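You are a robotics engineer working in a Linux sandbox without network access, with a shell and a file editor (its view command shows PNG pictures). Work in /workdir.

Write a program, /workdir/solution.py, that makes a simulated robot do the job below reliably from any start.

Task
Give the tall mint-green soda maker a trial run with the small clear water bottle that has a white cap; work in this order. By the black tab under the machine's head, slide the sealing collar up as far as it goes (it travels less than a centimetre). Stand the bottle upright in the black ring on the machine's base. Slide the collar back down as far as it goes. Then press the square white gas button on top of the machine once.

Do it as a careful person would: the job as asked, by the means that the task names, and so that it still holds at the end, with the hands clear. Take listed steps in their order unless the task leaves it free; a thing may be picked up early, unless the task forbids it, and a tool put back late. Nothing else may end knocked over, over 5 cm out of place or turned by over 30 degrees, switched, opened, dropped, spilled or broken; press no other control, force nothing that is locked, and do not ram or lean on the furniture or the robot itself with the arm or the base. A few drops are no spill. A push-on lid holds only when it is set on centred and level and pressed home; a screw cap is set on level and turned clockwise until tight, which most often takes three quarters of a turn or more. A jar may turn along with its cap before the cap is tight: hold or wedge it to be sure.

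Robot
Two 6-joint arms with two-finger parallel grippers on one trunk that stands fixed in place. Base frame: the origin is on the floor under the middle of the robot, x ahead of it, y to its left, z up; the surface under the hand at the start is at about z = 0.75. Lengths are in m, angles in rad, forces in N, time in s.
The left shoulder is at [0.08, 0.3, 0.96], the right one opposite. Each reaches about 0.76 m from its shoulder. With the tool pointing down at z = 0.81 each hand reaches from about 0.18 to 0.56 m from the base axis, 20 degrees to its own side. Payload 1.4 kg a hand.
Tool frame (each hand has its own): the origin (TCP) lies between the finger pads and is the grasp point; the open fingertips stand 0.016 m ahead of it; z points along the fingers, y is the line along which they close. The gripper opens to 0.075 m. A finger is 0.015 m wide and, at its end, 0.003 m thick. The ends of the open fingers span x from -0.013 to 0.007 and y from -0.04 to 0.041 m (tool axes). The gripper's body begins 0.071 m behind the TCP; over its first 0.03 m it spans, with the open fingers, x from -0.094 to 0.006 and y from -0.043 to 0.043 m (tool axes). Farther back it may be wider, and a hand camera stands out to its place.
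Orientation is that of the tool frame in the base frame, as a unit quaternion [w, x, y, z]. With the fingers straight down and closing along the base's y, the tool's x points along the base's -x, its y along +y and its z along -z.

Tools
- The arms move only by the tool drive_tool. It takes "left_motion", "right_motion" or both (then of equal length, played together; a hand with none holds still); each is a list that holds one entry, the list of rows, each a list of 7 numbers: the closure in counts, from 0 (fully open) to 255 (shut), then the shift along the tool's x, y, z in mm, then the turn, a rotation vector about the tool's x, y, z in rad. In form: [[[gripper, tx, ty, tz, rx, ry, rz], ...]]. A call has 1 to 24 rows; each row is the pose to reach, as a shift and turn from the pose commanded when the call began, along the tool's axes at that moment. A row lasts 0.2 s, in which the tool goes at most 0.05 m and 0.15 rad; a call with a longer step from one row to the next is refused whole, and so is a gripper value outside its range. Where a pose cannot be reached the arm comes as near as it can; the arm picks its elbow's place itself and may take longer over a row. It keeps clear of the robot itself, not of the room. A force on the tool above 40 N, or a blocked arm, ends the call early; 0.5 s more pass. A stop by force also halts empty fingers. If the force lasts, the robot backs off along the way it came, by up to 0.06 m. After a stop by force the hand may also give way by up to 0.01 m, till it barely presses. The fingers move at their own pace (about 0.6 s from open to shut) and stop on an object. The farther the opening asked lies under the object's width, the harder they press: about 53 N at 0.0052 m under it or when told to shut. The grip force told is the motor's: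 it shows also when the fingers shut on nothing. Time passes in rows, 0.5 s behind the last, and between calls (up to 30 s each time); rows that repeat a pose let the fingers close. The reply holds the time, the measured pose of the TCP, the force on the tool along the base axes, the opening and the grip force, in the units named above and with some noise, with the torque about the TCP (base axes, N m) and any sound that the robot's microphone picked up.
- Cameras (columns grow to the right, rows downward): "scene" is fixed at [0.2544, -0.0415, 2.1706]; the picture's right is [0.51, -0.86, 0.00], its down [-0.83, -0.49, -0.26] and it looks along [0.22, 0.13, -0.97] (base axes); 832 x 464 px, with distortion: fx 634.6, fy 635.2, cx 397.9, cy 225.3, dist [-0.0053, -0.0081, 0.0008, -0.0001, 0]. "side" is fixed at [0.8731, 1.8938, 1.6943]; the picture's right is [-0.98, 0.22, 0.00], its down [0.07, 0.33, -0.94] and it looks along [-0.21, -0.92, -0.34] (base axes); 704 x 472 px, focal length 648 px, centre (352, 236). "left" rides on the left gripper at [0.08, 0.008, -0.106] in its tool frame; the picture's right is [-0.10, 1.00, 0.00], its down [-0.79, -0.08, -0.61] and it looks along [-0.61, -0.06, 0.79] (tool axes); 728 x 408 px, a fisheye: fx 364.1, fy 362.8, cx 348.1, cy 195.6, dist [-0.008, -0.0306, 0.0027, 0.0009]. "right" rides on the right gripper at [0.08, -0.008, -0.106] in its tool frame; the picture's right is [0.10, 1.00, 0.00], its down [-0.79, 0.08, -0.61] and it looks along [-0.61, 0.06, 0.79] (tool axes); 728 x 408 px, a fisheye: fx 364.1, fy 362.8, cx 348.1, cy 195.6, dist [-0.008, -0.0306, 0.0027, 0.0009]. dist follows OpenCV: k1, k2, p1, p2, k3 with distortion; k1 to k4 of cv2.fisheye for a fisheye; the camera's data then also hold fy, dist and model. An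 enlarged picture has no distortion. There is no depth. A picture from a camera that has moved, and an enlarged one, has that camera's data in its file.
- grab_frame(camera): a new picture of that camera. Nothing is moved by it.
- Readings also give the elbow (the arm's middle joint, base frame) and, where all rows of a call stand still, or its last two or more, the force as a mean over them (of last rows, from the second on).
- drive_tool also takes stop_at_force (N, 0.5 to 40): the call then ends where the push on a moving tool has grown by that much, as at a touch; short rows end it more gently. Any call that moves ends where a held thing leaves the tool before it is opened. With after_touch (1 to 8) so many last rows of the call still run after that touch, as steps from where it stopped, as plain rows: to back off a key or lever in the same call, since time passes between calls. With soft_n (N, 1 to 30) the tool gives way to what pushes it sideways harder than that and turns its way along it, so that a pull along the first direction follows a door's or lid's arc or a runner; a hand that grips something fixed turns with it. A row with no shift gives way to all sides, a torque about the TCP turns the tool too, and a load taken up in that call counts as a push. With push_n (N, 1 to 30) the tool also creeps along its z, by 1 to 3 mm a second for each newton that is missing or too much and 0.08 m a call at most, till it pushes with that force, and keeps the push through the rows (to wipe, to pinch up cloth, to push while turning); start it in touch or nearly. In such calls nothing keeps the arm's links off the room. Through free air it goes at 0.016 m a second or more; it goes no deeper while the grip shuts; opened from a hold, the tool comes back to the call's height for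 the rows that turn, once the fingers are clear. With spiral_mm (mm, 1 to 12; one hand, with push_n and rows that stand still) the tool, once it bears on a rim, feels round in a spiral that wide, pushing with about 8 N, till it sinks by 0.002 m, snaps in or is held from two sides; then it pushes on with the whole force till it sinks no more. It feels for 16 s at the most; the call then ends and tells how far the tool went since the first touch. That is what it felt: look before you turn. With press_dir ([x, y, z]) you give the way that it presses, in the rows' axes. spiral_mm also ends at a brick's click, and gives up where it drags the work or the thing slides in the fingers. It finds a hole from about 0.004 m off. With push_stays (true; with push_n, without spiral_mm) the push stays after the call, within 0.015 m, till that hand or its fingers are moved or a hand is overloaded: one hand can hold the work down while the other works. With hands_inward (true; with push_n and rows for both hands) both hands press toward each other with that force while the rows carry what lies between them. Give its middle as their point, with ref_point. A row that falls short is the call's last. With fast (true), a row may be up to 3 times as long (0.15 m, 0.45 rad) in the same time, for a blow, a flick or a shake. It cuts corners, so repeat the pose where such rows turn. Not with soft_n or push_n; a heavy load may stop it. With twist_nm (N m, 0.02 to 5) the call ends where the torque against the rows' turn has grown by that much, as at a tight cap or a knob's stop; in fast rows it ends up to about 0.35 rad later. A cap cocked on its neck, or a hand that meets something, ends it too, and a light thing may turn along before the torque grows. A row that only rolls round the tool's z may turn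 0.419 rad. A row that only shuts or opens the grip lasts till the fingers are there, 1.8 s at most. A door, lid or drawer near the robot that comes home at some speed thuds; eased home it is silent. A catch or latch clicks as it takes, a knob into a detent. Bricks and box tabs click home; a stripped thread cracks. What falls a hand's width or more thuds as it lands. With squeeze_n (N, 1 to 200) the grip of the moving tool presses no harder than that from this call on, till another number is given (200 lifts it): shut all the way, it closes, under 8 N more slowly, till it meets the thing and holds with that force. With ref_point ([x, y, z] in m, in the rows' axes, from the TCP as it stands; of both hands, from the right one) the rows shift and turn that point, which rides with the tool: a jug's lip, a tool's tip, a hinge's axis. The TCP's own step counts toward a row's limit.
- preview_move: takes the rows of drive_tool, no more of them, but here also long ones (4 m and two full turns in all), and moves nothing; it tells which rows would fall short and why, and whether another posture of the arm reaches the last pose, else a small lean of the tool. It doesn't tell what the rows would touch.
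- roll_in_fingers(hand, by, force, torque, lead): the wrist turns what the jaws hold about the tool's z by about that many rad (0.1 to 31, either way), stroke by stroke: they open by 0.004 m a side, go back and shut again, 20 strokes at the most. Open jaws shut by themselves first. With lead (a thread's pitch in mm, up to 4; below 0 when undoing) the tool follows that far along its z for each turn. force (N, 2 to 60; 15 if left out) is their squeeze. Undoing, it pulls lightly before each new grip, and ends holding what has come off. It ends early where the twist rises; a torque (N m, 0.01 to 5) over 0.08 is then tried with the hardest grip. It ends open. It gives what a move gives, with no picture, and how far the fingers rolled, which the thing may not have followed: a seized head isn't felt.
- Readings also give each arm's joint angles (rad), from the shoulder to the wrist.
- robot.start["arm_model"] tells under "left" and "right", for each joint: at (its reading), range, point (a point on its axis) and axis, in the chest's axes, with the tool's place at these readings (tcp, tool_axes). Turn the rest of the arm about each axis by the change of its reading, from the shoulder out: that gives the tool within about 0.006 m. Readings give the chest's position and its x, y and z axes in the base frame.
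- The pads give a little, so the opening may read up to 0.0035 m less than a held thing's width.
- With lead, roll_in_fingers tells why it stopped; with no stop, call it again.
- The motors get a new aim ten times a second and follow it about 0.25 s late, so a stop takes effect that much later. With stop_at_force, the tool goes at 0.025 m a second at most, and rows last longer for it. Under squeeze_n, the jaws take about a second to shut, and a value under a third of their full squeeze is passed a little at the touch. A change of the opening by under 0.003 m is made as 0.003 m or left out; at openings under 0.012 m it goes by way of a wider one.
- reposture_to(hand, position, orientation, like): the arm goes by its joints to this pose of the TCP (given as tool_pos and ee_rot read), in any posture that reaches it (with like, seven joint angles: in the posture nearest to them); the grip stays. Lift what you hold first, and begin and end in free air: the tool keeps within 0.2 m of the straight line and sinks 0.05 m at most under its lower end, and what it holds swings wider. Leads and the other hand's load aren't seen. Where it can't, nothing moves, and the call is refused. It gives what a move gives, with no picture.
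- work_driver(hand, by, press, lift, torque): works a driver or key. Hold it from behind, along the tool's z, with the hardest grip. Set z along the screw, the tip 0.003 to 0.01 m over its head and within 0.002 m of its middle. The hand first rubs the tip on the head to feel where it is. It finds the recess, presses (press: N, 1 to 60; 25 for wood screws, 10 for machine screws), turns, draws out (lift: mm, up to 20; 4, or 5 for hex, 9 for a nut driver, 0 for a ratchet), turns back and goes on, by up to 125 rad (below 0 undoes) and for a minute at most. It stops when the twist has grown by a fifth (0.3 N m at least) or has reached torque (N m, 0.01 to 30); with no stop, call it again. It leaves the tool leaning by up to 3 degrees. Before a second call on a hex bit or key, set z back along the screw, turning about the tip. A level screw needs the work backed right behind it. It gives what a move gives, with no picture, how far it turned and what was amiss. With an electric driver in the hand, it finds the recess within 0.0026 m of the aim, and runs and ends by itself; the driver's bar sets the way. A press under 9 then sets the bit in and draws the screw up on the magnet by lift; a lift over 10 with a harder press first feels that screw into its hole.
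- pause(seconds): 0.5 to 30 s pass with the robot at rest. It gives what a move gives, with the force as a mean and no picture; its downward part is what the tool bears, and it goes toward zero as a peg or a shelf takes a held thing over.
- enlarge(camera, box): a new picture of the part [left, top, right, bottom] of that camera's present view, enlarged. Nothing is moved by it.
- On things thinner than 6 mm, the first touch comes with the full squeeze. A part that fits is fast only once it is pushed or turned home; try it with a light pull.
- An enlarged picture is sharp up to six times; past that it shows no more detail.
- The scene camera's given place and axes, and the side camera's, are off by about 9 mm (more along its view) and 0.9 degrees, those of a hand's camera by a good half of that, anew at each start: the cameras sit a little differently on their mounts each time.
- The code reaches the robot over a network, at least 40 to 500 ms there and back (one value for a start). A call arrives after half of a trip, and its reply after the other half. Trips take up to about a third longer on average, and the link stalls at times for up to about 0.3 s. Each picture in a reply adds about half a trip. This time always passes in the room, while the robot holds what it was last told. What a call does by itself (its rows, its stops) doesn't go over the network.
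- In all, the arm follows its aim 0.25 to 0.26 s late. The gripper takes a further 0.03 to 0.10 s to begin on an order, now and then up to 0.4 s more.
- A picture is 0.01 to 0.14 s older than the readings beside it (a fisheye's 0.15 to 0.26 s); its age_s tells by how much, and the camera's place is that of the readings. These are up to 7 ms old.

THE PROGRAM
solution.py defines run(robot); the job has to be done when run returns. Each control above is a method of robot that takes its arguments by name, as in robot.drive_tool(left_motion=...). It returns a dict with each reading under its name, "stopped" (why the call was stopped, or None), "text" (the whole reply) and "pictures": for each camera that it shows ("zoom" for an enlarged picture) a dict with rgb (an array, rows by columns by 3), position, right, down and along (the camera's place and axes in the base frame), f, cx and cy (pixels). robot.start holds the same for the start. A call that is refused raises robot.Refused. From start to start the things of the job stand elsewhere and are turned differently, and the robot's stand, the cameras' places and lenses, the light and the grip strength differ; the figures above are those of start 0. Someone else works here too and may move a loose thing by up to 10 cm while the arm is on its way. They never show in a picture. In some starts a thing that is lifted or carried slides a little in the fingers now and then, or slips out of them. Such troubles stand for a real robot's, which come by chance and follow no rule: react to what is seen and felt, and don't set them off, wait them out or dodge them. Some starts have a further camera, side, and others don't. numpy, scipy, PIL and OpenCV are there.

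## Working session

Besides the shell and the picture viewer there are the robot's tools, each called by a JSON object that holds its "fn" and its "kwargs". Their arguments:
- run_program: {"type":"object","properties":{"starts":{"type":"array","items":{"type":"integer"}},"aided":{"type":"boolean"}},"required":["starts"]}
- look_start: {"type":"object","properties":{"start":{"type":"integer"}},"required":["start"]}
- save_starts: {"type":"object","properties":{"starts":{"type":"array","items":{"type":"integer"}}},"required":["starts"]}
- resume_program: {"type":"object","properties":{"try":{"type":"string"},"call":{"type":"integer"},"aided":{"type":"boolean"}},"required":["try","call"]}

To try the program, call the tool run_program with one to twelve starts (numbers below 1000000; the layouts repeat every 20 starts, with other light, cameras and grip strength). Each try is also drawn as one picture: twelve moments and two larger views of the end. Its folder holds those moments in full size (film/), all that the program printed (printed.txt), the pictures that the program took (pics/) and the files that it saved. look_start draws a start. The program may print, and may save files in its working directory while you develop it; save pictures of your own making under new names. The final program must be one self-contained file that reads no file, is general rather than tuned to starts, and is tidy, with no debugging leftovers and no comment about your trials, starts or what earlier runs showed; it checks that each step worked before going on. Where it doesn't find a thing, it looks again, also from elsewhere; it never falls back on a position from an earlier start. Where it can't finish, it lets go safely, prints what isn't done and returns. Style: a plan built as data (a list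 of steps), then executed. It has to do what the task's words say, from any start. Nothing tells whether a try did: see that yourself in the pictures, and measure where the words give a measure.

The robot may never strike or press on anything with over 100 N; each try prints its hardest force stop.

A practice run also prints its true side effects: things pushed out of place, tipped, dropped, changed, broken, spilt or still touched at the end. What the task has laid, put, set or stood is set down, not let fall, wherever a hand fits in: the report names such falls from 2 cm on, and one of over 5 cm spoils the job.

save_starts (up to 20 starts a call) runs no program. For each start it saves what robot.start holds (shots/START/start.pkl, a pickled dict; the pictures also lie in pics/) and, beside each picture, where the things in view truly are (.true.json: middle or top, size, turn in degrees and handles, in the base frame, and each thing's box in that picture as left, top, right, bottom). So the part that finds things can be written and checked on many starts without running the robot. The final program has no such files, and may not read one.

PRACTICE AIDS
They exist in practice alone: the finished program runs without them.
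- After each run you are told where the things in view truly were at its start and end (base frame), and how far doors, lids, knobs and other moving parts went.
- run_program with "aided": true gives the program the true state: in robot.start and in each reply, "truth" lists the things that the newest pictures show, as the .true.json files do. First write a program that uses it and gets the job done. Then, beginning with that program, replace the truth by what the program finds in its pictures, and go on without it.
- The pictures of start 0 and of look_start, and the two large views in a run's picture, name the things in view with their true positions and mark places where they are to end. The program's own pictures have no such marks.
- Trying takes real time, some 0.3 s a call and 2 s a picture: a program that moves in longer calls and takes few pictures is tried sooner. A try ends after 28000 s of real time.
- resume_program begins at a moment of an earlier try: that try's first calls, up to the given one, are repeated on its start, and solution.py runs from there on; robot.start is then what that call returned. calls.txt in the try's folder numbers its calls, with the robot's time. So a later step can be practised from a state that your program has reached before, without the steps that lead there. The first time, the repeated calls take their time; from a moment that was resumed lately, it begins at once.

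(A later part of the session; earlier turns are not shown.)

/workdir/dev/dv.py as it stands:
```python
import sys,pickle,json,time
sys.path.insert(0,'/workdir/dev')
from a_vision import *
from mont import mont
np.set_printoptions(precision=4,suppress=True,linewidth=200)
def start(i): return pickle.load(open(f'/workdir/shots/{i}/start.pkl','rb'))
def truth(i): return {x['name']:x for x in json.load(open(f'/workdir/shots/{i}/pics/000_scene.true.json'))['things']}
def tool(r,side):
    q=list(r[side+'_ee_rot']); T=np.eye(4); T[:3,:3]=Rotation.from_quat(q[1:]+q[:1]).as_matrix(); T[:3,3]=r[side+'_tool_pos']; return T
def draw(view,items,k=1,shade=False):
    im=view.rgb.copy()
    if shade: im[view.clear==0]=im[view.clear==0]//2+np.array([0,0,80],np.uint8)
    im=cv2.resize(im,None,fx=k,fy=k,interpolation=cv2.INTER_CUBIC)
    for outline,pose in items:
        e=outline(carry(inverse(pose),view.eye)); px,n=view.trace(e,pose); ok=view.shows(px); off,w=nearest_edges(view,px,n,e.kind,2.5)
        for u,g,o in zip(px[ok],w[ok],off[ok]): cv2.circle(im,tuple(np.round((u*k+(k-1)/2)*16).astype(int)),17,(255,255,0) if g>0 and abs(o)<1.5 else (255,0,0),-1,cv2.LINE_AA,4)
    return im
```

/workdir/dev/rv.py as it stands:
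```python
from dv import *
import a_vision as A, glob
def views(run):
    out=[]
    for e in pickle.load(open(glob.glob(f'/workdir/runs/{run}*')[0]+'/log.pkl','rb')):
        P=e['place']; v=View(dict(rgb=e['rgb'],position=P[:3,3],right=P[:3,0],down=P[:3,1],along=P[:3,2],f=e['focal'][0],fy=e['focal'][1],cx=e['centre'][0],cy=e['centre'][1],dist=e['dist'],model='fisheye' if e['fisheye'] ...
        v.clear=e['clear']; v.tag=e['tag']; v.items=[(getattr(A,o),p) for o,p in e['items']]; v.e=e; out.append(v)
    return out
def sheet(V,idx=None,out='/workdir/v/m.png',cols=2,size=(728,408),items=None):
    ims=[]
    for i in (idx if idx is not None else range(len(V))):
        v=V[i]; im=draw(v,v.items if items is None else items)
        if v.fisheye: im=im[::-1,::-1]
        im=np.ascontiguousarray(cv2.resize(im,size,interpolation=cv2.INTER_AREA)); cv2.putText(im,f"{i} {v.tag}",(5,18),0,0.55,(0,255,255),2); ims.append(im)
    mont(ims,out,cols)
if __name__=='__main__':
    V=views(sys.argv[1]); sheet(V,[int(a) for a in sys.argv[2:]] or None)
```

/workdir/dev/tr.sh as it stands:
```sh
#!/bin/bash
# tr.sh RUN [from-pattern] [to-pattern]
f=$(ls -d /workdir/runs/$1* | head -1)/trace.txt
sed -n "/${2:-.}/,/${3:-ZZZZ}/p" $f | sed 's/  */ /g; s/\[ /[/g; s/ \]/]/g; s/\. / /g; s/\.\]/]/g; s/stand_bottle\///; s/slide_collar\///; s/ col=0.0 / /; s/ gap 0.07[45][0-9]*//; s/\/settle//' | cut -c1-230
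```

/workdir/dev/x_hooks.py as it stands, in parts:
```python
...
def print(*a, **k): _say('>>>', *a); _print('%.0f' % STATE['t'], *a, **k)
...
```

```bash
cd /workdir/dev; echo ---13; ./tr.sh 013_start13 find_bottle; echo ---5; ./tr.sh 013_start5 'Done: stand'; echo ---3; ./tr.sh 013_start3 'Done: slide the collar down'; echo ---2;  ./tr.sh 013_start2 'Done: slide the collar down'
```

```text
---13
#80 81 r find_bottle travel [-212.1 -334.1 276.2] miss [0.8 -2.3 0.2] 0.4 drag [5 -2 3 0 -3 6] F [-2 2 -3] B=[-21 -209 -14]/0
 view 8 r find_bottle/locate machine share 0.89 hits 158 
 correct [-7.5 -0.3 7.7] [1.6 2.9 -1.8] -> err [-1.5 2.2 -1.1 0.2 -1.9 -6.2] [-8.9 3.3 6.4]
 found bottle [-19.3 -207.3 -14] B=[-21 -209 -14]/0
#84 86 r take_bottle travel [-106.9 -255.7 112.7] miss [3 -1.5 1.7] 0.6 drag [2 1 9 -7 -3 7] F [1 -1 3] B=[-21 -209 -14]/0
 view 9 r take_bottle/sight_bottle machine share 0.72 hits 135 
 correct [-0.1 -1.5 -0.4] [1 0 -0] -> err [-1.4 2.2 -1.2 -0.1 -2.1 -5.1] [-9.4 -0.1 4.1]
 view 9 r take_bottle/sight_bottle bottle share 0.47 hits 32 mid [-23.4 -216.1 -15] foot [-23.5 -216 -15] lean 0.1 B=[-21 -209 -14]/0
#87 88 r take_bottle nudge [-76.9 -244.2 83.3] miss [1.5 0.4 2.3] 0.3 drag [2 14 0 -23 0 2] F [-2 -1 3] B=[-21 -209 -14]/0
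 view 10 r take_bottle/sight_bottle machine share 0.70 hits 89 
 correct [-0.3 -0.7 0] [0.1 -0.1 -0] -> err [-1.4 2.2 -1.2 -0.3 -2.1 -5] [-9.7 -0.7 3.9]
 view 10 r take_bottle/sight_bottle bottle share 0.51 hits 40 mid [-23.2 -215.9 -16.5] foot [-23.1 -216.1 -16.5] lean 0.2 B=[-21 -209 -14]/0
#90 90 r take_bottle nudge [-55.3 -231.1 77.6] miss [-1.9 0.4 -3.4] 0.8 drag [4 8 -4 8 7 2] F [-3 -1 1] B=[-21 -209 -14]/0
#92 91 r take_bottle nudge [-53 -231.8 79.3] miss [0.4 -0.3 -1.7] 0.4 drag [3 -10 0 -20 3 2] F [-1 -0 -2] B=[-21 -209 -14]/0
#94 93 r take_bottle nudge [-17.5 -211.5 79.4] miss [-1.4 0.7 -1.6] 0.8 drag [0 12 -1 -5 0 3] F [-4 -2 4] B=[-21 -209 -14]/0
#96 94 r take_bottle nudge [-15.6 -212.6 79.5] miss [0.5 -0.4 -1.5] 0.2 drag [-1 8 3 -12 -1 4] F [-2 0 1] B=[-21 -209 -14]/0
#98 97 r take_bottle grip [-15.6 -212.6 79.4] F [-3 -0 2] gap 0.0587 B=[-21 -209 -14]/0
#100 99 r stand_bottle push [-14.8 -211.5 81.5] load 5.0 rise 2.1 F [0 0 -3] gap 0.0587 B=[-21 -209 -14]/0
#102 100 r settle nudge [-14.7 -214.1 108.5] miss [0.9 -1.5 -0.9] 0.2 drag [0 -13 1 17 -3 -1] F [2 0 -8] gap 0.0587 B=[-22 -209 12]/0
 !! drive_tool ['stopped in row 7 (right hand): the held thing left the tool; the commanded pose is now the measured one']
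#106 105 r stand_bottle travel [-36 -138.7 152.5] miss [49.5 -46.1 43.1] 12.6 drag [0 0 0 0 -1 1] F [1 1 0] gap 0.0306 B=[-56 -156 -12]/6
>>> Trouble: stand the bottle in the ring: the right arm was stopped on its way (stopped in row 7 (right hand): the held thing left the tool; the commanded pose is now the measured one)
---5
>>> Done: stand the bottle in the ring
#161 156 r face_tab travel [-161.4 -43.7 271.2] miss [-1.4 -3.7 1.2] 0.4 drag [0 16 -14 -8 1 -11] F [-0 -3 0] B=[-5 -2 -0]/0
 view 18 r face_tab/locate machine share 0.76 hits 159 
 correct [-0.5 -0.3 -0.4] [-1.2 -0 0.5] -> err [-0.2 0.3 0.1 2.3 0.3 0.4] [10.9 0.7 -1.7]
#165 159 r face_tab travel [-118.2 4.8 243.1] miss [-3.5 -0.9 4.1] 0.6 drag [-5 21 -25 10 4 1] F [-2 -5 2] B=[-5 -2 -0]/0
 view 19 r face_tab/locate machine share 0.72 hits 144 
 correct [-1.9 2.5 -0.5] [-0.1 -0.4 0.3] -> err [-0.2 0.6 -0.1 0.7 -0.1 -1.1] [7.8 2 -4.1]
 collar 7.1 B=[-5 -2 -0]/0
#168 163 r slide_collar grip [-120 7.3 242.7] F [-3 -5 2] gap 0.034 B=[-5 -2 -0]/0
#170 165 r settle nudge [-99.7 3.7 247.3] miss [0.1 -0.5 1.2] 0.5 drag [-5 21 -23 14 -6 2] F [-5 -9 1] gap 0.034 B=[-5 -2 -0]/0
#172 166 r settle nudge [-66.4 4.9 245.8] miss [-6.4 4.9 -0.3] 0.6 drag [-19 19 -20 14 -13 4] F [-6 -6 1] gap 0.034 B=[-5 -2 -0]/0
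#174 168 r settle nudge [-59.3 0.8 241.1] miss [0.7 0.7 -5] 1.5 drag [-17 -11 -10 28 7 15] F [-4 -5 -0] gap 0.034 B=[-5 -2 -0]/0
#176 169 r settle nudge [-59.7 -0.3 240.8] miss [0.3 -0.3 -5.3] 1.0 drag [-17 8 -19 17 10 10] F [-6 -8 0] gap 0.034 B=[-5 -2 -0]/0
#178 171 r settle nudge [-59.6 -0.5 242.8] miss [0.4 -0.5 -3.3] 1.2 drag [-16 -12 -23 -21 11 0] F [-3 -1 -3] gap 0.034 B=[-5 -2 -0]/0
#180 178 r slide_collar grip [-59.7 0.2 246.2] F [-2 0 -1] gap 0.0204 B=[-5 -2 -0]/0
>>> Trouble: slide the collar down: the fingers missed the tab
---3
>>> Done: slide the collar down
#219 241 l press_button travel [-62.7 91.7 379.1] miss [-1.3 0.3 1.1] 0.7 drag [1 6 -9 11 6 4] F [-6 -0 -4] col=7.5 B=[-8 4 -0]/0
 view 21 l press_button/locate machine share 0.73 hits 168 
 correct [4.6 -4.8 0.1] [0 1 0] -> err [0.3 0.8 0 -2.3 2.2 1.3] [-8.3 -16.6 9.4]
#222 246 l press_button grip [-57.1 87.1 380] F [0 0 0] gap 0.0 col=7.5 B=[-8 4 -0]/0
#224 248 l press_button nudge [-17.9 36.5 367.6] miss [0.4 0.2 -0.4] 0.5 drag [4 -2 14 -28 10 6] F [-7 -0 -3] gap 0.0 col=7.5 B=[-8 4 -0]/0
 view 22 l press_button/locate machine share 0.60 hits 130 
 view 22 l press_button/locate machine share 0.60 hits 130 
 correct [-1.5 1 -0.1] [-0.3 0.1 0] -> err [0.4 0.9 -0.1 -2.6 2.2 1.8] [-10.2 -14.9 8.4]
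#227 251 l press_button nudge [-1.9 10.8 362.9] miss [-2.1 -1.7 4.9] 0.5 drag [1 15 -8 6 2 -1] F [-7 -0 -2] gap 0.0 col=7.5 B=[-8 4 -0]/0
#229 253 l press_button nudge [1.3 12.7 354.5] miss [1.1 0 -3.5] 0.2 drag [-2 7 10 -12 -3 -1] F [-5 -0 -1] gap 0.0 col=7.5 B=[-8 4 -0]/0
#231 254 l press_button nudge [1.7 11.8 334.7] miss [1.5 -0.8 -3.3] 0.2 drag [-3 -16 9 0 -2 -2] F [7 -0 2] gap 0.0 col=7.5 B=[-8 4 -0]/0
#233 256 l press_button/push_till_click push [1.5 12.3 330] load -3.0 rise -4.5 F [-4 -0 0] gap 0.0 col=7.5 btn=1.6 B=[-8 4 -0]/0
 !! drive_tool ['heard: click']
#235 258 l press_button/push_till_click push [1.5 11.8 328.3] load -5.0 rise -6.2 F [5 0 5] gap 0.0 col=7.5 btn=2.8 B=[-8 4 -0]/0
#237 260 l press_button/push_till_click push [1.7 12.7 327.6] load -7.0 rise -6.9 F [-1 0 6] gap 0.0 col=7.5 btn=2.6 B=[-8 4 -0]/0
#239 263 l leave push [2.4 12 332.1] load 0.0 rise 4.4 F [3 0 1] gap 0.0 col=7.5 B=[-8 4 -0]/0
#241 265 l leave nudge [-2.4 14 371.7] miss [-2.5 1.4 3.7] 0.4 drag [-5 1189 -621 1079 -13 -38] F [-1 -0 0] gap 0.0 col=7.5 B=[-8 4 -0]/0
#243 267 l leave travel [-106 152.9 373.1] miss [4.6 -1.6 -4.9] 0.2 drag [-7 -11 -6 29 -9 -14] F [4 2 1] gap 0.0 col=7.5 B=[-8 4 -0]/0
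#245 270 l leave grip [-105.6 152.8 372.9] F [1 1 1] col=7.5 B=[-8 4 -0]/0
>>> Done: press the gas button
---2
>>> Done: slide the collar down
#220 227 l press_button travel [-64.3 93 379.5] miss [-2.8 1.6 1.5] 0.7 drag [4 13 -19 15 7 4] F [-6 0 -3] col=7.5 B=[-3 -1 -0]/0
 view 21 l press_button/locate machine share 0.75 hits 190 
 correct [0.4 -4.8 2.2] [-0.2 0.3 0.2] -> err [0.6 0.3 0.2 0.5 -0.3 0.6] [24.3 -1.7 3.9]
#223 232 l press_button grip [-62.1 87.8 383.2] F [-1 -0 1] gap 0.0 col=7.5 B=[-3 -1 -0]/0
#225 234 l press_button nudge [-18.5 36.6 370.6] miss [-0.2 0.4 2.6] 0.4 drag [4 15 -16 19 6 -2] F [-7 0 -3] gap 0.0 col=7.5 B=[-3 -1 -0]/0
 view 22 l press_button/locate machine share 0.59 hits 128 
 view 22 l press_button/locate machine share 0.59 hits 128 
 correct [-0.2 -0.1 -0.2] [-0 0 -0.2] -> err [0.6 0.3 0.2 0.6 -0.4 0.5] [24.6 -1.7 3.9]
#228 238 l press_button nudge [0.3 12.2 358.5] miss [0.1 -0.4 0.5] 0.4 drag [4 7 0 6 12 4] F [-9 1 -3] gap 0.0 col=7.5 B=[-3 -1 -0]/0
#230 240 l press_button nudge [3.5 11.9 334.4] miss [3.4 -0.8 -3.6] 0.3 drag [3 -22 19 -7 6 3] F [7 -1 1] gap 0.0 col=7.5 B=[-3 -1 -0]/0
#232 241 l press_button/push_till_click push [3.4 12.4 330.8] load -3.0 rise -3.6 F [-1 1 2] gap 0.0 col=7.5 btn=1.5 B=[-3 -1 -0]/0
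 !! drive_tool ['heard: click']
#234 243 l press_button/push_till_click push [3.4 12.6 328.3] load -5.0 rise -6.1 F [2 1 5] gap 0.0 col=7.5 btn=3.3 B=[-3 -1 -0]/0
#236 245 l press_button/push_till_click push [4 12.7 327.8] load -7.0 rise -6.6 F [4 1 8] gap 0.0 col=7.5 btn=3.1 B=[-3 -1 -0]/0
#238 247 l leave push [4 12.2 333.4] load 0.0 rise 5.6 F [-0 0 0] gap 0.0 col=7.5 btn=0.2 B=[-3 -1 -0]/0
#240 249 l leave nudge [0.4 12.7 366.9] miss [0.3 0.1 -1.1] 0.6 drag [0 14 -8 12 -10 -8] F [-2 1 -1] gap 0.0 col=7.5 B=[-3 -1 -0]/0
#242 252 l leave travel [-104.8 154.4 376.9] miss [5.9 -0.2 -1.1] 0.6 drag [-4 -20 26 -8 -11 -6] F [5 1 2] gap 0.0 col=7.5 B=[-3 -1 -0]/0
#244 254 l leave grip [-104.7 153.7 376.8] F [1 -0 -1] col=7.5 B=[-3 -1 -0]/0
>>> Done: press the gas button
```

```bash
cd /workdir/dev; ./tr.sh 013_start3 find_bottle 'Done: stand' | grep -v "correct \[.*err.*zzz" | grep -v 'l .*machine share' | cut -c1-190; python3 rv.py 013_start5 3 4 18 19; ls ../runs/013_start5/film; python3 - <<'E'
from PIL import Image
import glob
f=sorted(glob.glob('/workdir/runs/013_start5/film/*'))
print(f[-3:])
E
```

```text
#84 96 r find_bottle travel [-318.7 -421.4 277.3] miss [-2 -1 1.3] 0.2 drag [4 7 0 -7 1 6] F [-2 2 -2] B=[123 -186 -14]/0
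 view 8 r find_bottle/locate machine share 0.85 hits 162 
 correct [-8.8 -1.2 4.9] [1.2 0.6 -1.5] -> err [-1.4 1 -0.8 1.2 -1.2 -0.1] [-0.6 -14 -0.7]
 found bottle [123.1 -184.8 -14] B=[123 -186 -14]/0
#88 103 r take_bottle travel [23.9 -220.7 129.8] miss [-2.6 -3.3 3.1] 0.5 drag [6 19 -20 -2 12 7] F [-5 -2 1] B=[123 -186 -14]/0
 view 9 r take_bottle/sight_bottle machine share 0.38 hits 54 
 view 9 r take_bottle/sight_bottle machine share 0.41 hits 61 
 view 9 r take_bottle/sight_bottle bottle share 0.65 hits 38 mid [122.3 -189.4 -15.9] foot [120.1 -189.7 -15.9] lean 1.3 B=[123 -186 -14]/0
 correct [0.2 3.4 -0.4] [0.2 -1.3 0.5] -> err [-1.3 1.6 -1.3 -0.1 -1.6 -0.4] [-2.5 -13.6 -4.1]
#91 106 r take_bottle nudge [64.7 -202.2 99.1] miss [0.4 2.4 2.3] 0.9 drag [1 19 -20 17 4 4] F [-6 -1 2] B=[123 -186 -14]/0
#93 108 r take_bottle nudge [59.9 -204.7 87.4] miss [-4.4 -0 -9.3] 1.4 drag [-5 -14 -2 11 -8 1] F [4 2 -2] B=[123 -186 -14]/0
#95 109 r take_bottle nudge [63 -204.4 95.5] miss [-1.4 0.2 -1.2] 0.4 drag [-5 -13 -16 -5 -1 0] F [1 1 -2] B=[123 -186 -14]/0
 view 10 r take_bottle/sight_bottle machine share 0.38 hits 38 
 view 10 r take_bottle/sight_bottle machine share 0.46 hits 65 
 correct [-9.2 -2.8 0.8] [0 1.8 -1.6] -> err [-1.2 1.1 -1.2 1.9 0.1 0.4] [-10.5 -12.8 0.7]
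 view 10 r take_bottle/sight_bottle bottle share 0.53 hits 38 mid [114.1 -194.1 -15.1] foot [114.1 -194.4 -15.1] lean 0.1 B=[123 -186 -14]/0
#98 112 r take_bottle nudge [81.9 -204.8 99.2] miss [-0 0.1 2.5] 0.4 drag [-4 17 -23 12 -6 -5] F [-7 -3 2] B=[123 -186 -14]/0
#100 114 r take_bottle nudge [82.2 -204.5 99] miss [0.3 0.4 2.3] 0.4 drag [-6 20 -24 17 -11 -8] F [-5 -1 2] B=[123 -186 -14]/0
#102 115 r take_bottle nudge [81.9 -204.5 96.9] miss [-0 0.5 0.2] 0.3 drag [-6 20 -21 12 -8 -5] F [-3 -0 1] B=[123 -186 -14]/0
#104 117 r take_bottle nudge [122.1 -193.8 96.4] miss [0.3 -2.2 -0.3] 0.4 drag [-3 22 -26 12 6 0] F [-1 -1 0] B=[123 -186 -14]/0
#106 119 r take_bottle nudge [122.2 -190.8 98.6] miss [0.5 0.8 1.9] 0.3 drag [2 20 -17 9 4 0] F [-1 -1 2] B=[123 -186 -14]/0
#108 120 r take_bottle nudge [120.2 -191.5 90.9] miss [-1.5 0.1 -5.8] 0.6 drag [2 -18 6 -9 -2 3] F [8 3 -3] B=[123 -186 -14]/0
#110 122 r take_bottle nudge [122.2 -190.1 99.9] miss [0.5 1.4 3.2] 0.5 drag [0 -18 -5 -4 4 0] F [-12 -5 1] B=[123 -186 -14]/0
#112 124 r take_bottle nudge [121 -191.7 94.2] miss [-0.7 -0.1 -2.5] 0.3 drag [0 -18 3 4 3 -3] F [-2 -1 -1] B=[123 -186 -14]/0
#114 125 r take_bottle nudge [121.6 -192 96.6] miss [-0.1 -0.4 -0.1] 0.4 drag [1 -17 -2 -4 6 1] F [-2 -1 -1] B=[123 -186 -14]/0
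#116 128 r take_bottle grip [121.2 -191.2 97.3] F [1 -0 0] gap 0.0581 B=[123 -186 -14]/0
#118 130 r stand_bottle push [122.4 -189.4 101.8] load 5.0 rise 4.5 F [-4 -1 -4] gap 0.0581 B=[124 -186 -12]/0
#120 132 r settle nudge [120.7 -191.1 114.8] miss [-0.5 0 -12.5] 1.0 drag [-2 -39 39 -5 -3 2] F [11 4 -8] gap 0.0581 B=[121 -187 -0]/1
#122 134 r settle nudge [118.9 -191.9 121.3] miss [-2.3 -0.8 -6] 0.9 drag [-2 -33 16 -5 -3 1] F [2 0 -7] gap 0.0581 B=[120 -187 6]/1
#124 136 r settle nudge [123.3 -190.2 130.3] miss [2.1 0.9 3] 1.1 drag [-2 13 -1 9 -3 3] F [-14 -5 -3] gap 0.0581 B=[125 -186 17]/1
#126 140 r stand_bottle travel [-85.8 -94.6 117.5] miss [1.5 -1.9 -9.8] 1.4 drag [2 -17 8 -13 -7 -4] F [8 4 -9] gap 0.0581 B=[-86 -99 3]/1
#128 142 r bring_to nudge [-86.4 -93.8 128.8] miss [0.8 -1 1.5] 0.5 drag [3 -16 6 -5 -11 -3] F [4 2 -8] gap 0.0581 B=[-86 -98 14]/0
 correct [0.1 0.1 -0.1] [-0 0 -0] -> err [0 0.1 0.2 -2.5 2 0.9] [-9 -13.2 1.7]
 view 11 l bring_to/watch_bottle/locate bottle share 0.68 hits 70 mid [-86.1 -102.7 13.5] foot [-85.2 -103.4 13.5] lean 0.6 B=[-86 -98 14]/0
#131 144 r bring_to nudge [-90.8 -90.7 131.4] miss [1.5 -0.8 0] 0.3 drag [5 -19 9 -2 4 5] F [6 3 -8] gap 0.0581 B=[-91 -95 17]/1
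 correct [-0 0 0] [0 -0 0] -> err [0 0.1 0.2 -2.5 2 1] [-9.1 -13.2 1.7]
 view 12 l bring_to/watch_bottle/locate bottle share 0.66 hits 66 mid [-91.1 -98.8 16.5] foot [-90.6 -99.3 16.5] lean 0.4 B=[-91 -95 17]/1
#134 146 l turn_watch travel [-73 149.7 142.4] miss [1.2 2.3 -7.6] 0.7 drag [7 -21 8 1 9 6] F [6 2 1] B=[-91 -95 17]/1
#136 150 r bring_to nudge [-1.1 7.2 134.2] miss [-1.5 -0.9 3.2] 0.5 drag [4 30 -36 27 2 5] F [-10 -8 -3] gap 0.0581 B=[3 5 19]/1
#138 152 r bring_to nudge [-0.2 8.3 131.4] miss [-0.5 0.2 0.4] 0.3 drag [3 33 -44 37 -1 4] F [-7 -6 -4] gap 0.0581 B=[4 6 16]/1
 correct [0.1 -0.8 0.9] [-0.3 0.1 0.3] -> err [0.1 0 0.2 -2.6 1.8 1.5] [-9.4 -12.5 1.7]
 view 13 l bring_to/watch_bottle/locate bottle share 0.55 hits 53 mid [4.5 8 14.5] foot [7.9 4.6 14.6] lean 2.8 B=[4 6 16]/1
#141 154 r bring_to nudge [-7.2 -0.6 126.7] miss [-3.1 -0.3 -6.3] 0.2 drag [-6 -21 0 0 -6 6] F [8 6 -8] gap 0.0581 B=[-7 0 10]/3
#143 156 r bring_to nudge [-4.8 -0.9 131.3] miss [-0.8 -0.5 -1.7] 0.3 drag [-6 21 -23 13 -9 6] F [-4 -3 -5] gap 0.0581 B=[-4 0 16]/3
#145 157 r bring_to nudge [-3.7 -1.1 132.8] miss [0.3 -0.7 -0.2] 0.1 drag [-4 21 -23 12 -5 5] F [-15 -9 -2] gap 0.0581 B=[-3 0 18]/4
 correct [-0.2 -0.3 0.3] [0.2 -0.1 -0] -> err [0.1 0 0.2 -2.6 1.9 1.4] [-9.6 -13 1.9]
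 view 14 l bring_to/watch_bottle/locate bottle share 0.54 hits 53 mid [-2.9 1.5 15.5] foot [-1.4 -3.5 15.6] lean 3.0 B=[-3 0 18]/4
#148 159 r bring_to nudge [0.2 -3.2 136.9] miss [0.9 0.2 3.7] 0.6 drag [-4 22 -18 -8 -2 11] F [-9 -5 -2] gap 0.0581 B=[1 -2 21]/6
#150 161 r bring_to nudge [-4.4 -6.2 120.2] miss [-3.8 -2.7 -13] 1.4 drag [-3 22 -20 21 6 4] F [-3 -1 -3] gap 0.0581 B=[-4 -5 5]/7
#152 163 r bring_to nudge [0.1 -4.5 131] miss [0.7 -1.1 -2.2] 0.5 drag [-2 20 -18 15 -1 -3] F [-7 -5 -4] gap 0.0581 B=[1 -3 16]/6
#154 165 r bring_to nudge [0.8 -3.6 136.9] miss [1.4 -0.2 3.7] 0.5 drag [-2 -15 -12 -12 -4 4] F [-4 -2 -6] gap 0.0581 B=[2 -2 20]/6
#156 166 r bring_to nudge [-0 -3.4 134.8] miss [0.6 -0 1.6] 0.3 drag [0 -16 15 -9 -1 2] F [8 6 -6] gap 0.0581 B=[1 -2 18]/6
 correct [0.1 0.2 -0.2] [-0.2 0.1 0.1] -> err [0.1 0 0.2 -2.6 1.8 1.6] [-9.3 -12.7 1.8]
 view 15 l bring_to/watch_bottle/locate bottle share 0.58 hits 57 mid [2.1 -2.4 15.2] foot [2 -1.5 15.2] lean 0.5 B=[1 -2 18]/6
#159 169 r settle nudge [-2.5 -0.6 127.1] miss [-0.4 0.2 2.5] 0.4 drag [4 18 9 -2 5 -5] F [-0 -1 -3] gap 0.0581 B=[1 -2 12]/6
#161 170 r settle nudge [-1.4 -0.8 123.6] miss [0.7 -0 -1] 0.3 drag [6 11 -1 8 10 -3] F [3 2 -5] gap 0.0581 B=[1 -2 8]/6
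#163 173 r stand_bottle push [-4.3 -1.2 113.5] load -1.5 rise -10.2 F [6 5 -0] gap 0.0581 B=[-1 -3 2]/6
 correct [-0.4 -0.2 0.2] [0.2 -0.2 -0.1] -> err [0.1 -0 0.2 -2.6 1.9 1.4] [-10 -13.1 1.8]
 view 16 l watch_bottle/locate bottle share 0.57 hits 64 mid [-2.9 2 0.2] foot [-3.1 -1.4 0.3] lean 2.0 B=[-1 -3 2]/6
#166 175 r leave push [-4.6 -1.4 114] load 0.0 rise 0.6 F [4 2 -1] gap 0.0581 B=[-1 -3 2]/6
#168 177 r leave grip [-5.4 -0.9 113.6] F [0 1 -0] B=[-6 4 -0]/1
#170 180 r leave nudge [-53 -51.3 107.3] miss [-1.7 1.8 -6.1] 0.6 drag [-8 -21 7 -8 -11 -3] F [6 4 -3] B=[-7 4 -0]/0
#172 182 r leave nudge [-92.9 -97.8 144.2] miss [-1.2 -0.2 0.7] 0.1 drag [-9 -15 1 -10 -12 -3] F [4 3 -2] B=[-7 4 -0]/0
#174 186 r leave travel [-317.6 -418.8 273.9] miss [-0.9 1.5 -2.1] 0.6 drag [-3 -3 -4 -2 3 -1] F [-1 1 -2] B=[-7 4 -0]/0
 correct [-0.2 0.1 0] [0 -0 0] -> err [0.1 -0 0.2 -2.7 1.9 1.4] [-10.3 -13.1 1.7]
 view 17 l watch_bottle/locate bottle share 0.59 hits 66 mid [-7.1 4 -0.4] foot [-7.7 4.2 -0.4] lean 0.4 B=[-7 4 -0]/0
>>> Done: stand the bottle in the ring
00_0s.png
01_6s.png
02_25s.png
03_37s.png
04_54s.png
05_68s.png
06_90s.png
07_99s.png
08_117s.png
09_134s.png
10_160s.png
11_178s.png
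['/workdir/runs/013_start5/film/09_134s.png', '/workdir/runs/013_start5/film/10_160s.png', '/workdir/runs/013_start5/film/11_178s.png']
```

View /workdir/v/m.png

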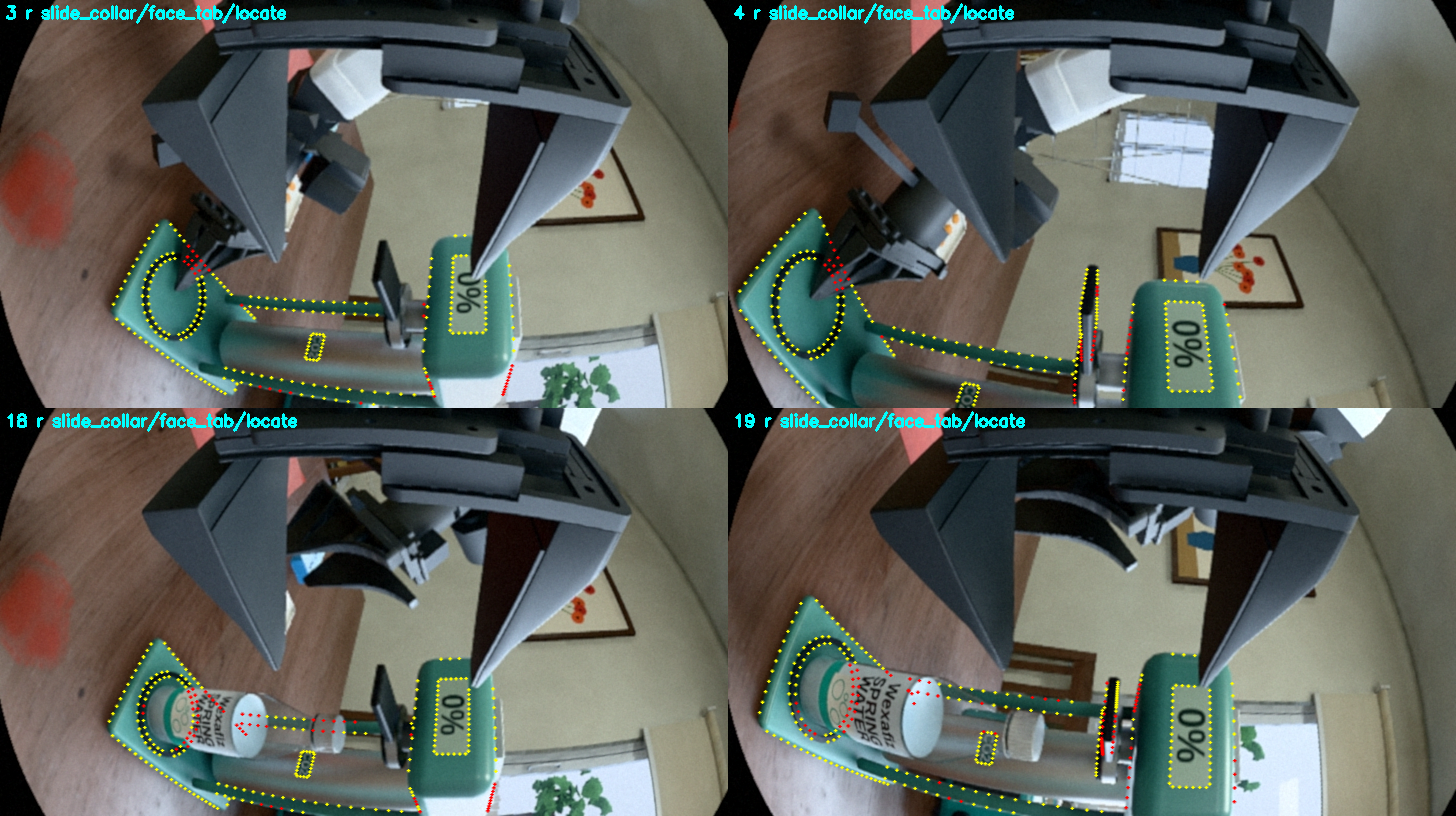

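View /workdir/runs/013_start5/film.png

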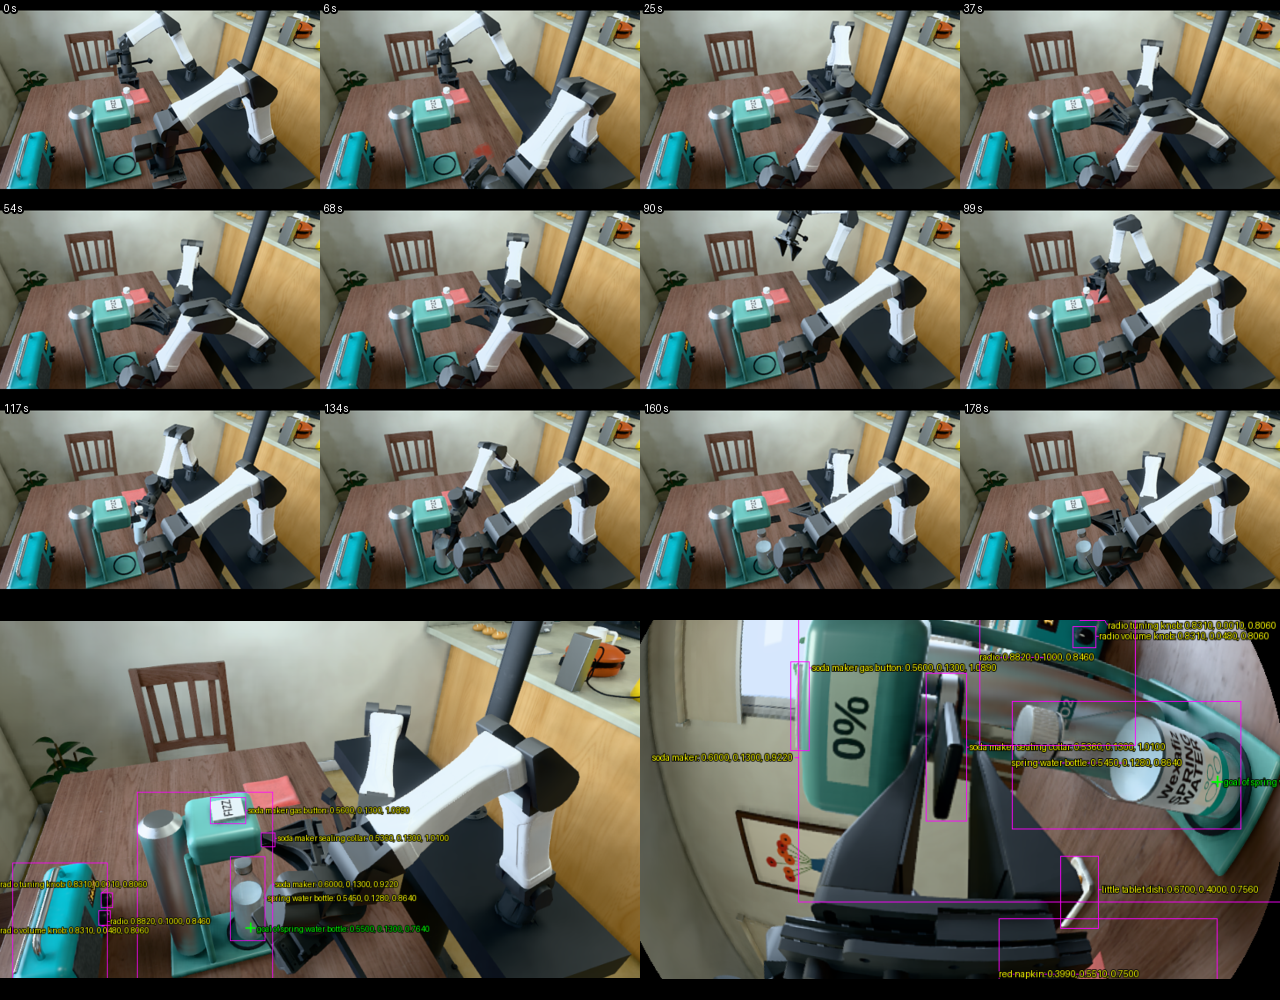

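```bash
cd /workdir/dev && wc -l a_vision.py b_arm.py c_job.py x_hooks.py && cat b_arm.py
```

```text
  478 a_vision.py
  260 b_arm.py
  333 c_job.py
  101 x_hooks.py
 1172 total


# ---------------------------------------------------------------- arms

class Trouble(Exception):
    """A step did not go as it should."""


class Joints:
    """An arm's chain of soft joints, from the robot's model of it."""

    STIFFNESS = np.array([80.0, 80.0, 80.0, 10.0, 10.0, 10.0])

    def __init__(self, start, side):
        model, chest = start["arm_model"][side], pose_of(start["chest position"])
        chest[:3, :3] = np.transpose(start["chest axes"])
        used = np.ptp(model["range"], axis=1) > 0
        self.home, self.limits = np.array(model["at"])[used], np.array(model["range"])[used]
        self.points = carry(chest, model["point"])[used]
        self.axes = unit(np.array(model["axis"])[used]) @ chest[:3, :3].T
        tool = pose_of(model["tcp"])
        tool[:3, :3] = Rotation.from_matrix(np.transpose(model["tool_axes"])).as_matrix()
        self.tool = chest @ tool

    def forward(self, angles):
        """The tool's pose at some angles, and its shift and turn for a turn of each joint."""
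        motion, points, axes = np.eye(4), [], []
        for point, axis, turn in zip(self.points, self.axes, angles - self.home):
            points.append(carry(motion, point))
            axes.append(motion[:3, :3] @ axis)
            motion = motion @ about(point, axis * turn)
        pose = motion @ self.tool
        return pose, np.hstack([np.cross(axes, pose[:3, 3] - points), axes]).T

    def solve(self, target):
        """The angles that bring the tool nearest to a pose, and by how much it misses."""
        angles, weights = self.home, np.repeat([1.0, 0.2], 3)
        for _ in range(30):
            pose, slope = self.forward(angles)
            miss = np.r_[target[:3, 3] - pose[:3, 3], turn_of(target @ inverse(pose))] * weights
            if np.linalg.norm(miss) < 2e-5:
                return angles, 0.0
            slope = slope * weights[:, None]
            step = np.linalg.solve(slope.T @ slope + 1e-5 * np.eye(6), slope.T @ miss)
            angles = np.clip(angles + step * min(1, 0.5 / np.abs(step).max()), *self.limits.T)
        return angles, np.linalg.norm(miss)

    def angles(self, target):
        return self.solve(target)[0]

    def margin(self, target):
        """How far the joints stay from their limits at a pose; below 0 if it is out of reach."""
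        angles, miss = self.solve(target)
        return -miss or np.minimum(angles - self.limits[:, 0], self.limits[:, 1] - angles).min()

    def bend(self, angles, load):
        """How far each joint gives when the tool pushes up with so many newtons."""
        return load * self.forward(angles)[1][2] / self.STIFFNESS

    def turned(self, pose, turns, load=0.0):
        """A pose with its joints turned on by some angles, and by what a load bends them."""
        angles = self.angles(pose)
        return self.forward(angles + turns + self.bend(angles, load))[0] @ inverse(self.forward(angles)[0]) @ pose


class Arm:
    """One arm.

    error holds what the pictures tell of its readings: six joint offsets and a shift.
    load is the upward force that the tool is to exert.
    exits lists the (gap, pose) pairs by which the hand can leave the place where it is.
    """

    ERROR_SPREAD = np.array([0.01, 0.012, 0.012, 0.04, 0.04, 0.07, 0.012, 0.012, 0.004])
    ERROR_DRIFT = np.array([0.003, 0.005, 0.005, 0.012, 0.008, 0.012, 0.002, 0.002, 0.002])

    def __init__(self, robot, side, team):
        self.robot, self.side, self.team = robot, side, team
        self.joints = Joints(robot.start, side)
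        self.read(robot.start)
        self.aim = self.braced = self.reading
        self.error, self.doubt = np.zeros(9), np.diag(self.ERROR_SPREAD ** 2)
        self.friction = np.zeros(6)
        self.closure, self.load, self.clicks, self.exits = 0, 0.0, 0, []
        self.mount = self.given_mount = inverse(self.reading) @ View(robot.start["pictures"][side]).place
        self.mount_known = self.find_fingers(robot.start["pictures"][side])

    @property
    def pose(self):
        """The tool's true pose."""
        return pose_of(self.error[6:]) @ self.joints.turned(self.reading, self.error[:6])

    @property
    def place(self):
        return self.pose[:3, 3]

    def as_read(self, target):
        return self.joints.turned(pose_of(-self.error[6:]) @ target, -self.error[:6])

    def read(self, reply):
        w, x, y, z = reply[self.side + "_ee_rot"]
        self.reading = pose_of(reply[self.side + "_tool_pos"], Rotation.from_quat([x, y, z, w]).as_rotvec())
        self.gap = reply[self.side + "_finger_gap"]

    def find_fingers(self, picture):
        """Tells from the open fingers in a picture how the camera sits on the hand."""
        view = View(picture)
        view.place = self.given_mount
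        fit = Fitter([view], fingers_outline, np.eye(4), view.eye, rad(0.4), 0.004).best()
        if fit.share > 0.55:
            self.mount = inverse(fit.pose) @ self.given_mount
        return fit.share > 0.55

    def look(self):
        """A new picture from the hand's camera, with the hand itself blocked out."""
        picture = self.robot.grab_frame(camera=self.side)["pictures"][self.side]
        if not self.mount_known and self.gap > FULL_GAP - 0.001:
            self.mount_known = self.find_fingers(picture)
        view = View(picture)
        self.reading = view.place @ inverse(self.given_mount)
        pose = self.pose
        view.place = pose @ self.mount
        for side in (1, -1):
            face, back = finger_corners(side, self.gap)
            root = [(x, side * (self.gap / 2 + y), -0.07) for x in (0.006, -0.09) for y in (0, 0.025)]
            view.block(carry(pose, face + back + root))
        view.block(carry(pose, [(x, y, -0.066) for x in (0.004, -0.094) for y in (-0.05, 0.05)]))
        return view

    def correct(self, motion, view):
        """Takes in that the hand, and the view from it, truly lie so much off."""
        truly, doubt = motion @ self.pose, self.doubt + np.diag(self.ERROR_DRIFT ** 2)
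        slope = np.hstack([self.joints.forward(self.joints.angles(self.reading))[1], np.eye(6, 3)])
        gain = doubt @ slope.T @ inverse(slope @ doubt @ slope.T + 1e-8 * np.eye(6))
        for _ in range(3):
            turn, shift = way(self.pose, truly)
            self.error = self.error + gain @ np.r_[shift, turn]
        self.doubt = doubt - gain @ slope @ doubt
        view.place = motion @ view.place

    def rows(self, commands):
        steps = [inverse(self.aim) @ command for command in commands]
        rows = [[self.closure, *(1000 * step[:3, 3]).tolist(), *turn_of(step).tolist()] for step in steps]
        return {self.side + "_motion": [rows]}

    def follows(self, commands):
        return "would fall short" not in self.robot.preview_move(**self.rows(commands))["text"]

    def reaches(self, *targets):
        """Whether the arm could pass through true poses, clear of the rest of the robot."""
        return self.follows([self.as_read(target) for target in targets])

    def margin(self, *targets):
        return min(self.joints.margin(self.as_read(target)) for target in targets)

    def play(self, commands, **options):
        """Sends one row for each command, if the arm can follow them all."""
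        for first in range(0, len(commands), 24):
            part = commands[first:first + 24]
            if not self.follows(part):
                raise Trouble(f"the {self.side} arm can't reach there")
            reply = self.robot.drive_tool(**self.rows(part), **options)
            self.aim = part[-1]
            self.clicks += any(line.startswith("heard") and "click" in line for line in reply["text"].splitlines())
            for arm in self.team:
                arm.read(reply)
            if reply["stopped"] or "out of reach" in reply["text"]:
                for arm in self.team:
                    arm.stay()
                raise Trouble(f"the {self.side} arm was stopped on its way ({reply['stopped']})")

    def stay(self):
        """Sets the command, which a stop has changed, to the pose that the tool has now."""
        self.aim, self.load = self.reading, 0.0
        x, y, z, w = Rotation.from_matrix(self.aim[:3, :3]).as_quat().tolist()
        try:
            self.read(self.robot.reposture_to(hand=self.side, position=self.aim[:3, 3].tolist(),
                                              orientation=[w, x, y, z]))
        except self.robot.Refused:
            print(f"The {self.side} arm goes on from where it stopped.")

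    def steer(self, aims, step=0.03, rest=1, **options):
        """Commands a way through the aims, at so many metres a row, and rests at its end."""
        commands = [self.aim]
        for aim in aims:
            start = commands[-1]
            turn, shift = way(start, aim)
            rows = int(max(np.linalg.norm(shift) / step, np.linalg.norm(turn) / min(4 * step, 0.12))) + 1
            commands += [moved(start, turn * k, shift * k) for k in np.arange(1, rows + 1) / rows]
        self.play(commands[1:] + commands[-1:] * rest, **options)

    def travel(self, *targets, step=0.03):
        """Moves through true poses, to within the joints' friction."""
        before = self.joints.angles(self.reading)
        self.steer([self.joints.turned(self.as_read(target), 0, self.load) for target in targets], step)
        self.note_friction(before)

    def drag(self):
        """How far each joint trails its command, beyond what the load bends it."""
        angles = self.joints.angles(self.reading)
        return self.joints.angles(self.aim) - angles - self.joints.bend(angles, self.load)

    def note_friction(self, before):
        drag = np.minimum(np.abs(self.drag()), 0.05)
        turned = np.abs(self.joints.angles(self.reading) - before) > 0.003
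        self.friction = np.maximum(np.where(turned, (self.friction + drag) / 2, self.friction), drag)

    def nudge(self, target, step=0.012):
        """Moves to a true pose nearby, leading each joint by its friction."""
        goal, before = self.as_read(target), self.joints.angles(self.reading)
        lack, drag = self.joints.angles(goal) - before, self.drag()
        ways = np.sign(lack)
        drag = np.where(np.abs(lack) < 0.0015, drag, ways * np.maximum(ways * drag, 0.7 * self.friction))
        self.steer([self.joints.turned(goal, np.clip(drag, -0.1, 0.1), self.load)], step)
        self.note_friction(before)

    def settle(self, target, tolerance=0.002, step=0.012):
        """Nudges until the tool is at a true pose."""
        for _ in range(6):
            turn, shift = way(self.pose, target)
            if np.linalg.norm(shift) < tolerance and np.linalg.norm(turn) < 6 * tolerance:
                return
            self.nudge(target, step)
        if np.linalg.norm(way(self.pose, target)[1]) > tolerance + 0.006:
            raise Trouble(f"the {self.side} hand doesn't get to its place")

    def grip(self, gap, rest=3, **options):
        closure = int(round(255 * (1 - gap / FULL_GAP)))
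        if closure != self.closure:
            self.closure = closure
            self.steer([], rest=rest, **options)

    def brace(self):
        """Takes the present pose as the one from which the tool pushes."""
        self.braced = self.reading

    def push(self, load):
        """Leads the soft joints so that the braced tool pushes up (or down) with so many newtons."""
        loads = np.linspace(self.load, load, int(abs(load - self.load) / 1.6) + 2)[1:]
        self.steer([self.joints.turned(self.braced, 0, each) for each in loads], rest=2)
        self.load = load

    def ease(self):
        """Takes off the push, where the tool has got to."""
        if self.load:
            self.brace()
            self.push(0.0)

    def leave(self):
        """Lets go and follows the exits."""
        self.ease()
        while self.exits:
            gap, pose = self.exits[0]
            self.grip(gap)
            if np.linalg.norm(pose[:3, 3] - self.place) < 0.1:
                self.nudge(pose)
            else:
                self.travel(pose)
            del self.exits[0]
        self.grip(FULL_GAP)
```

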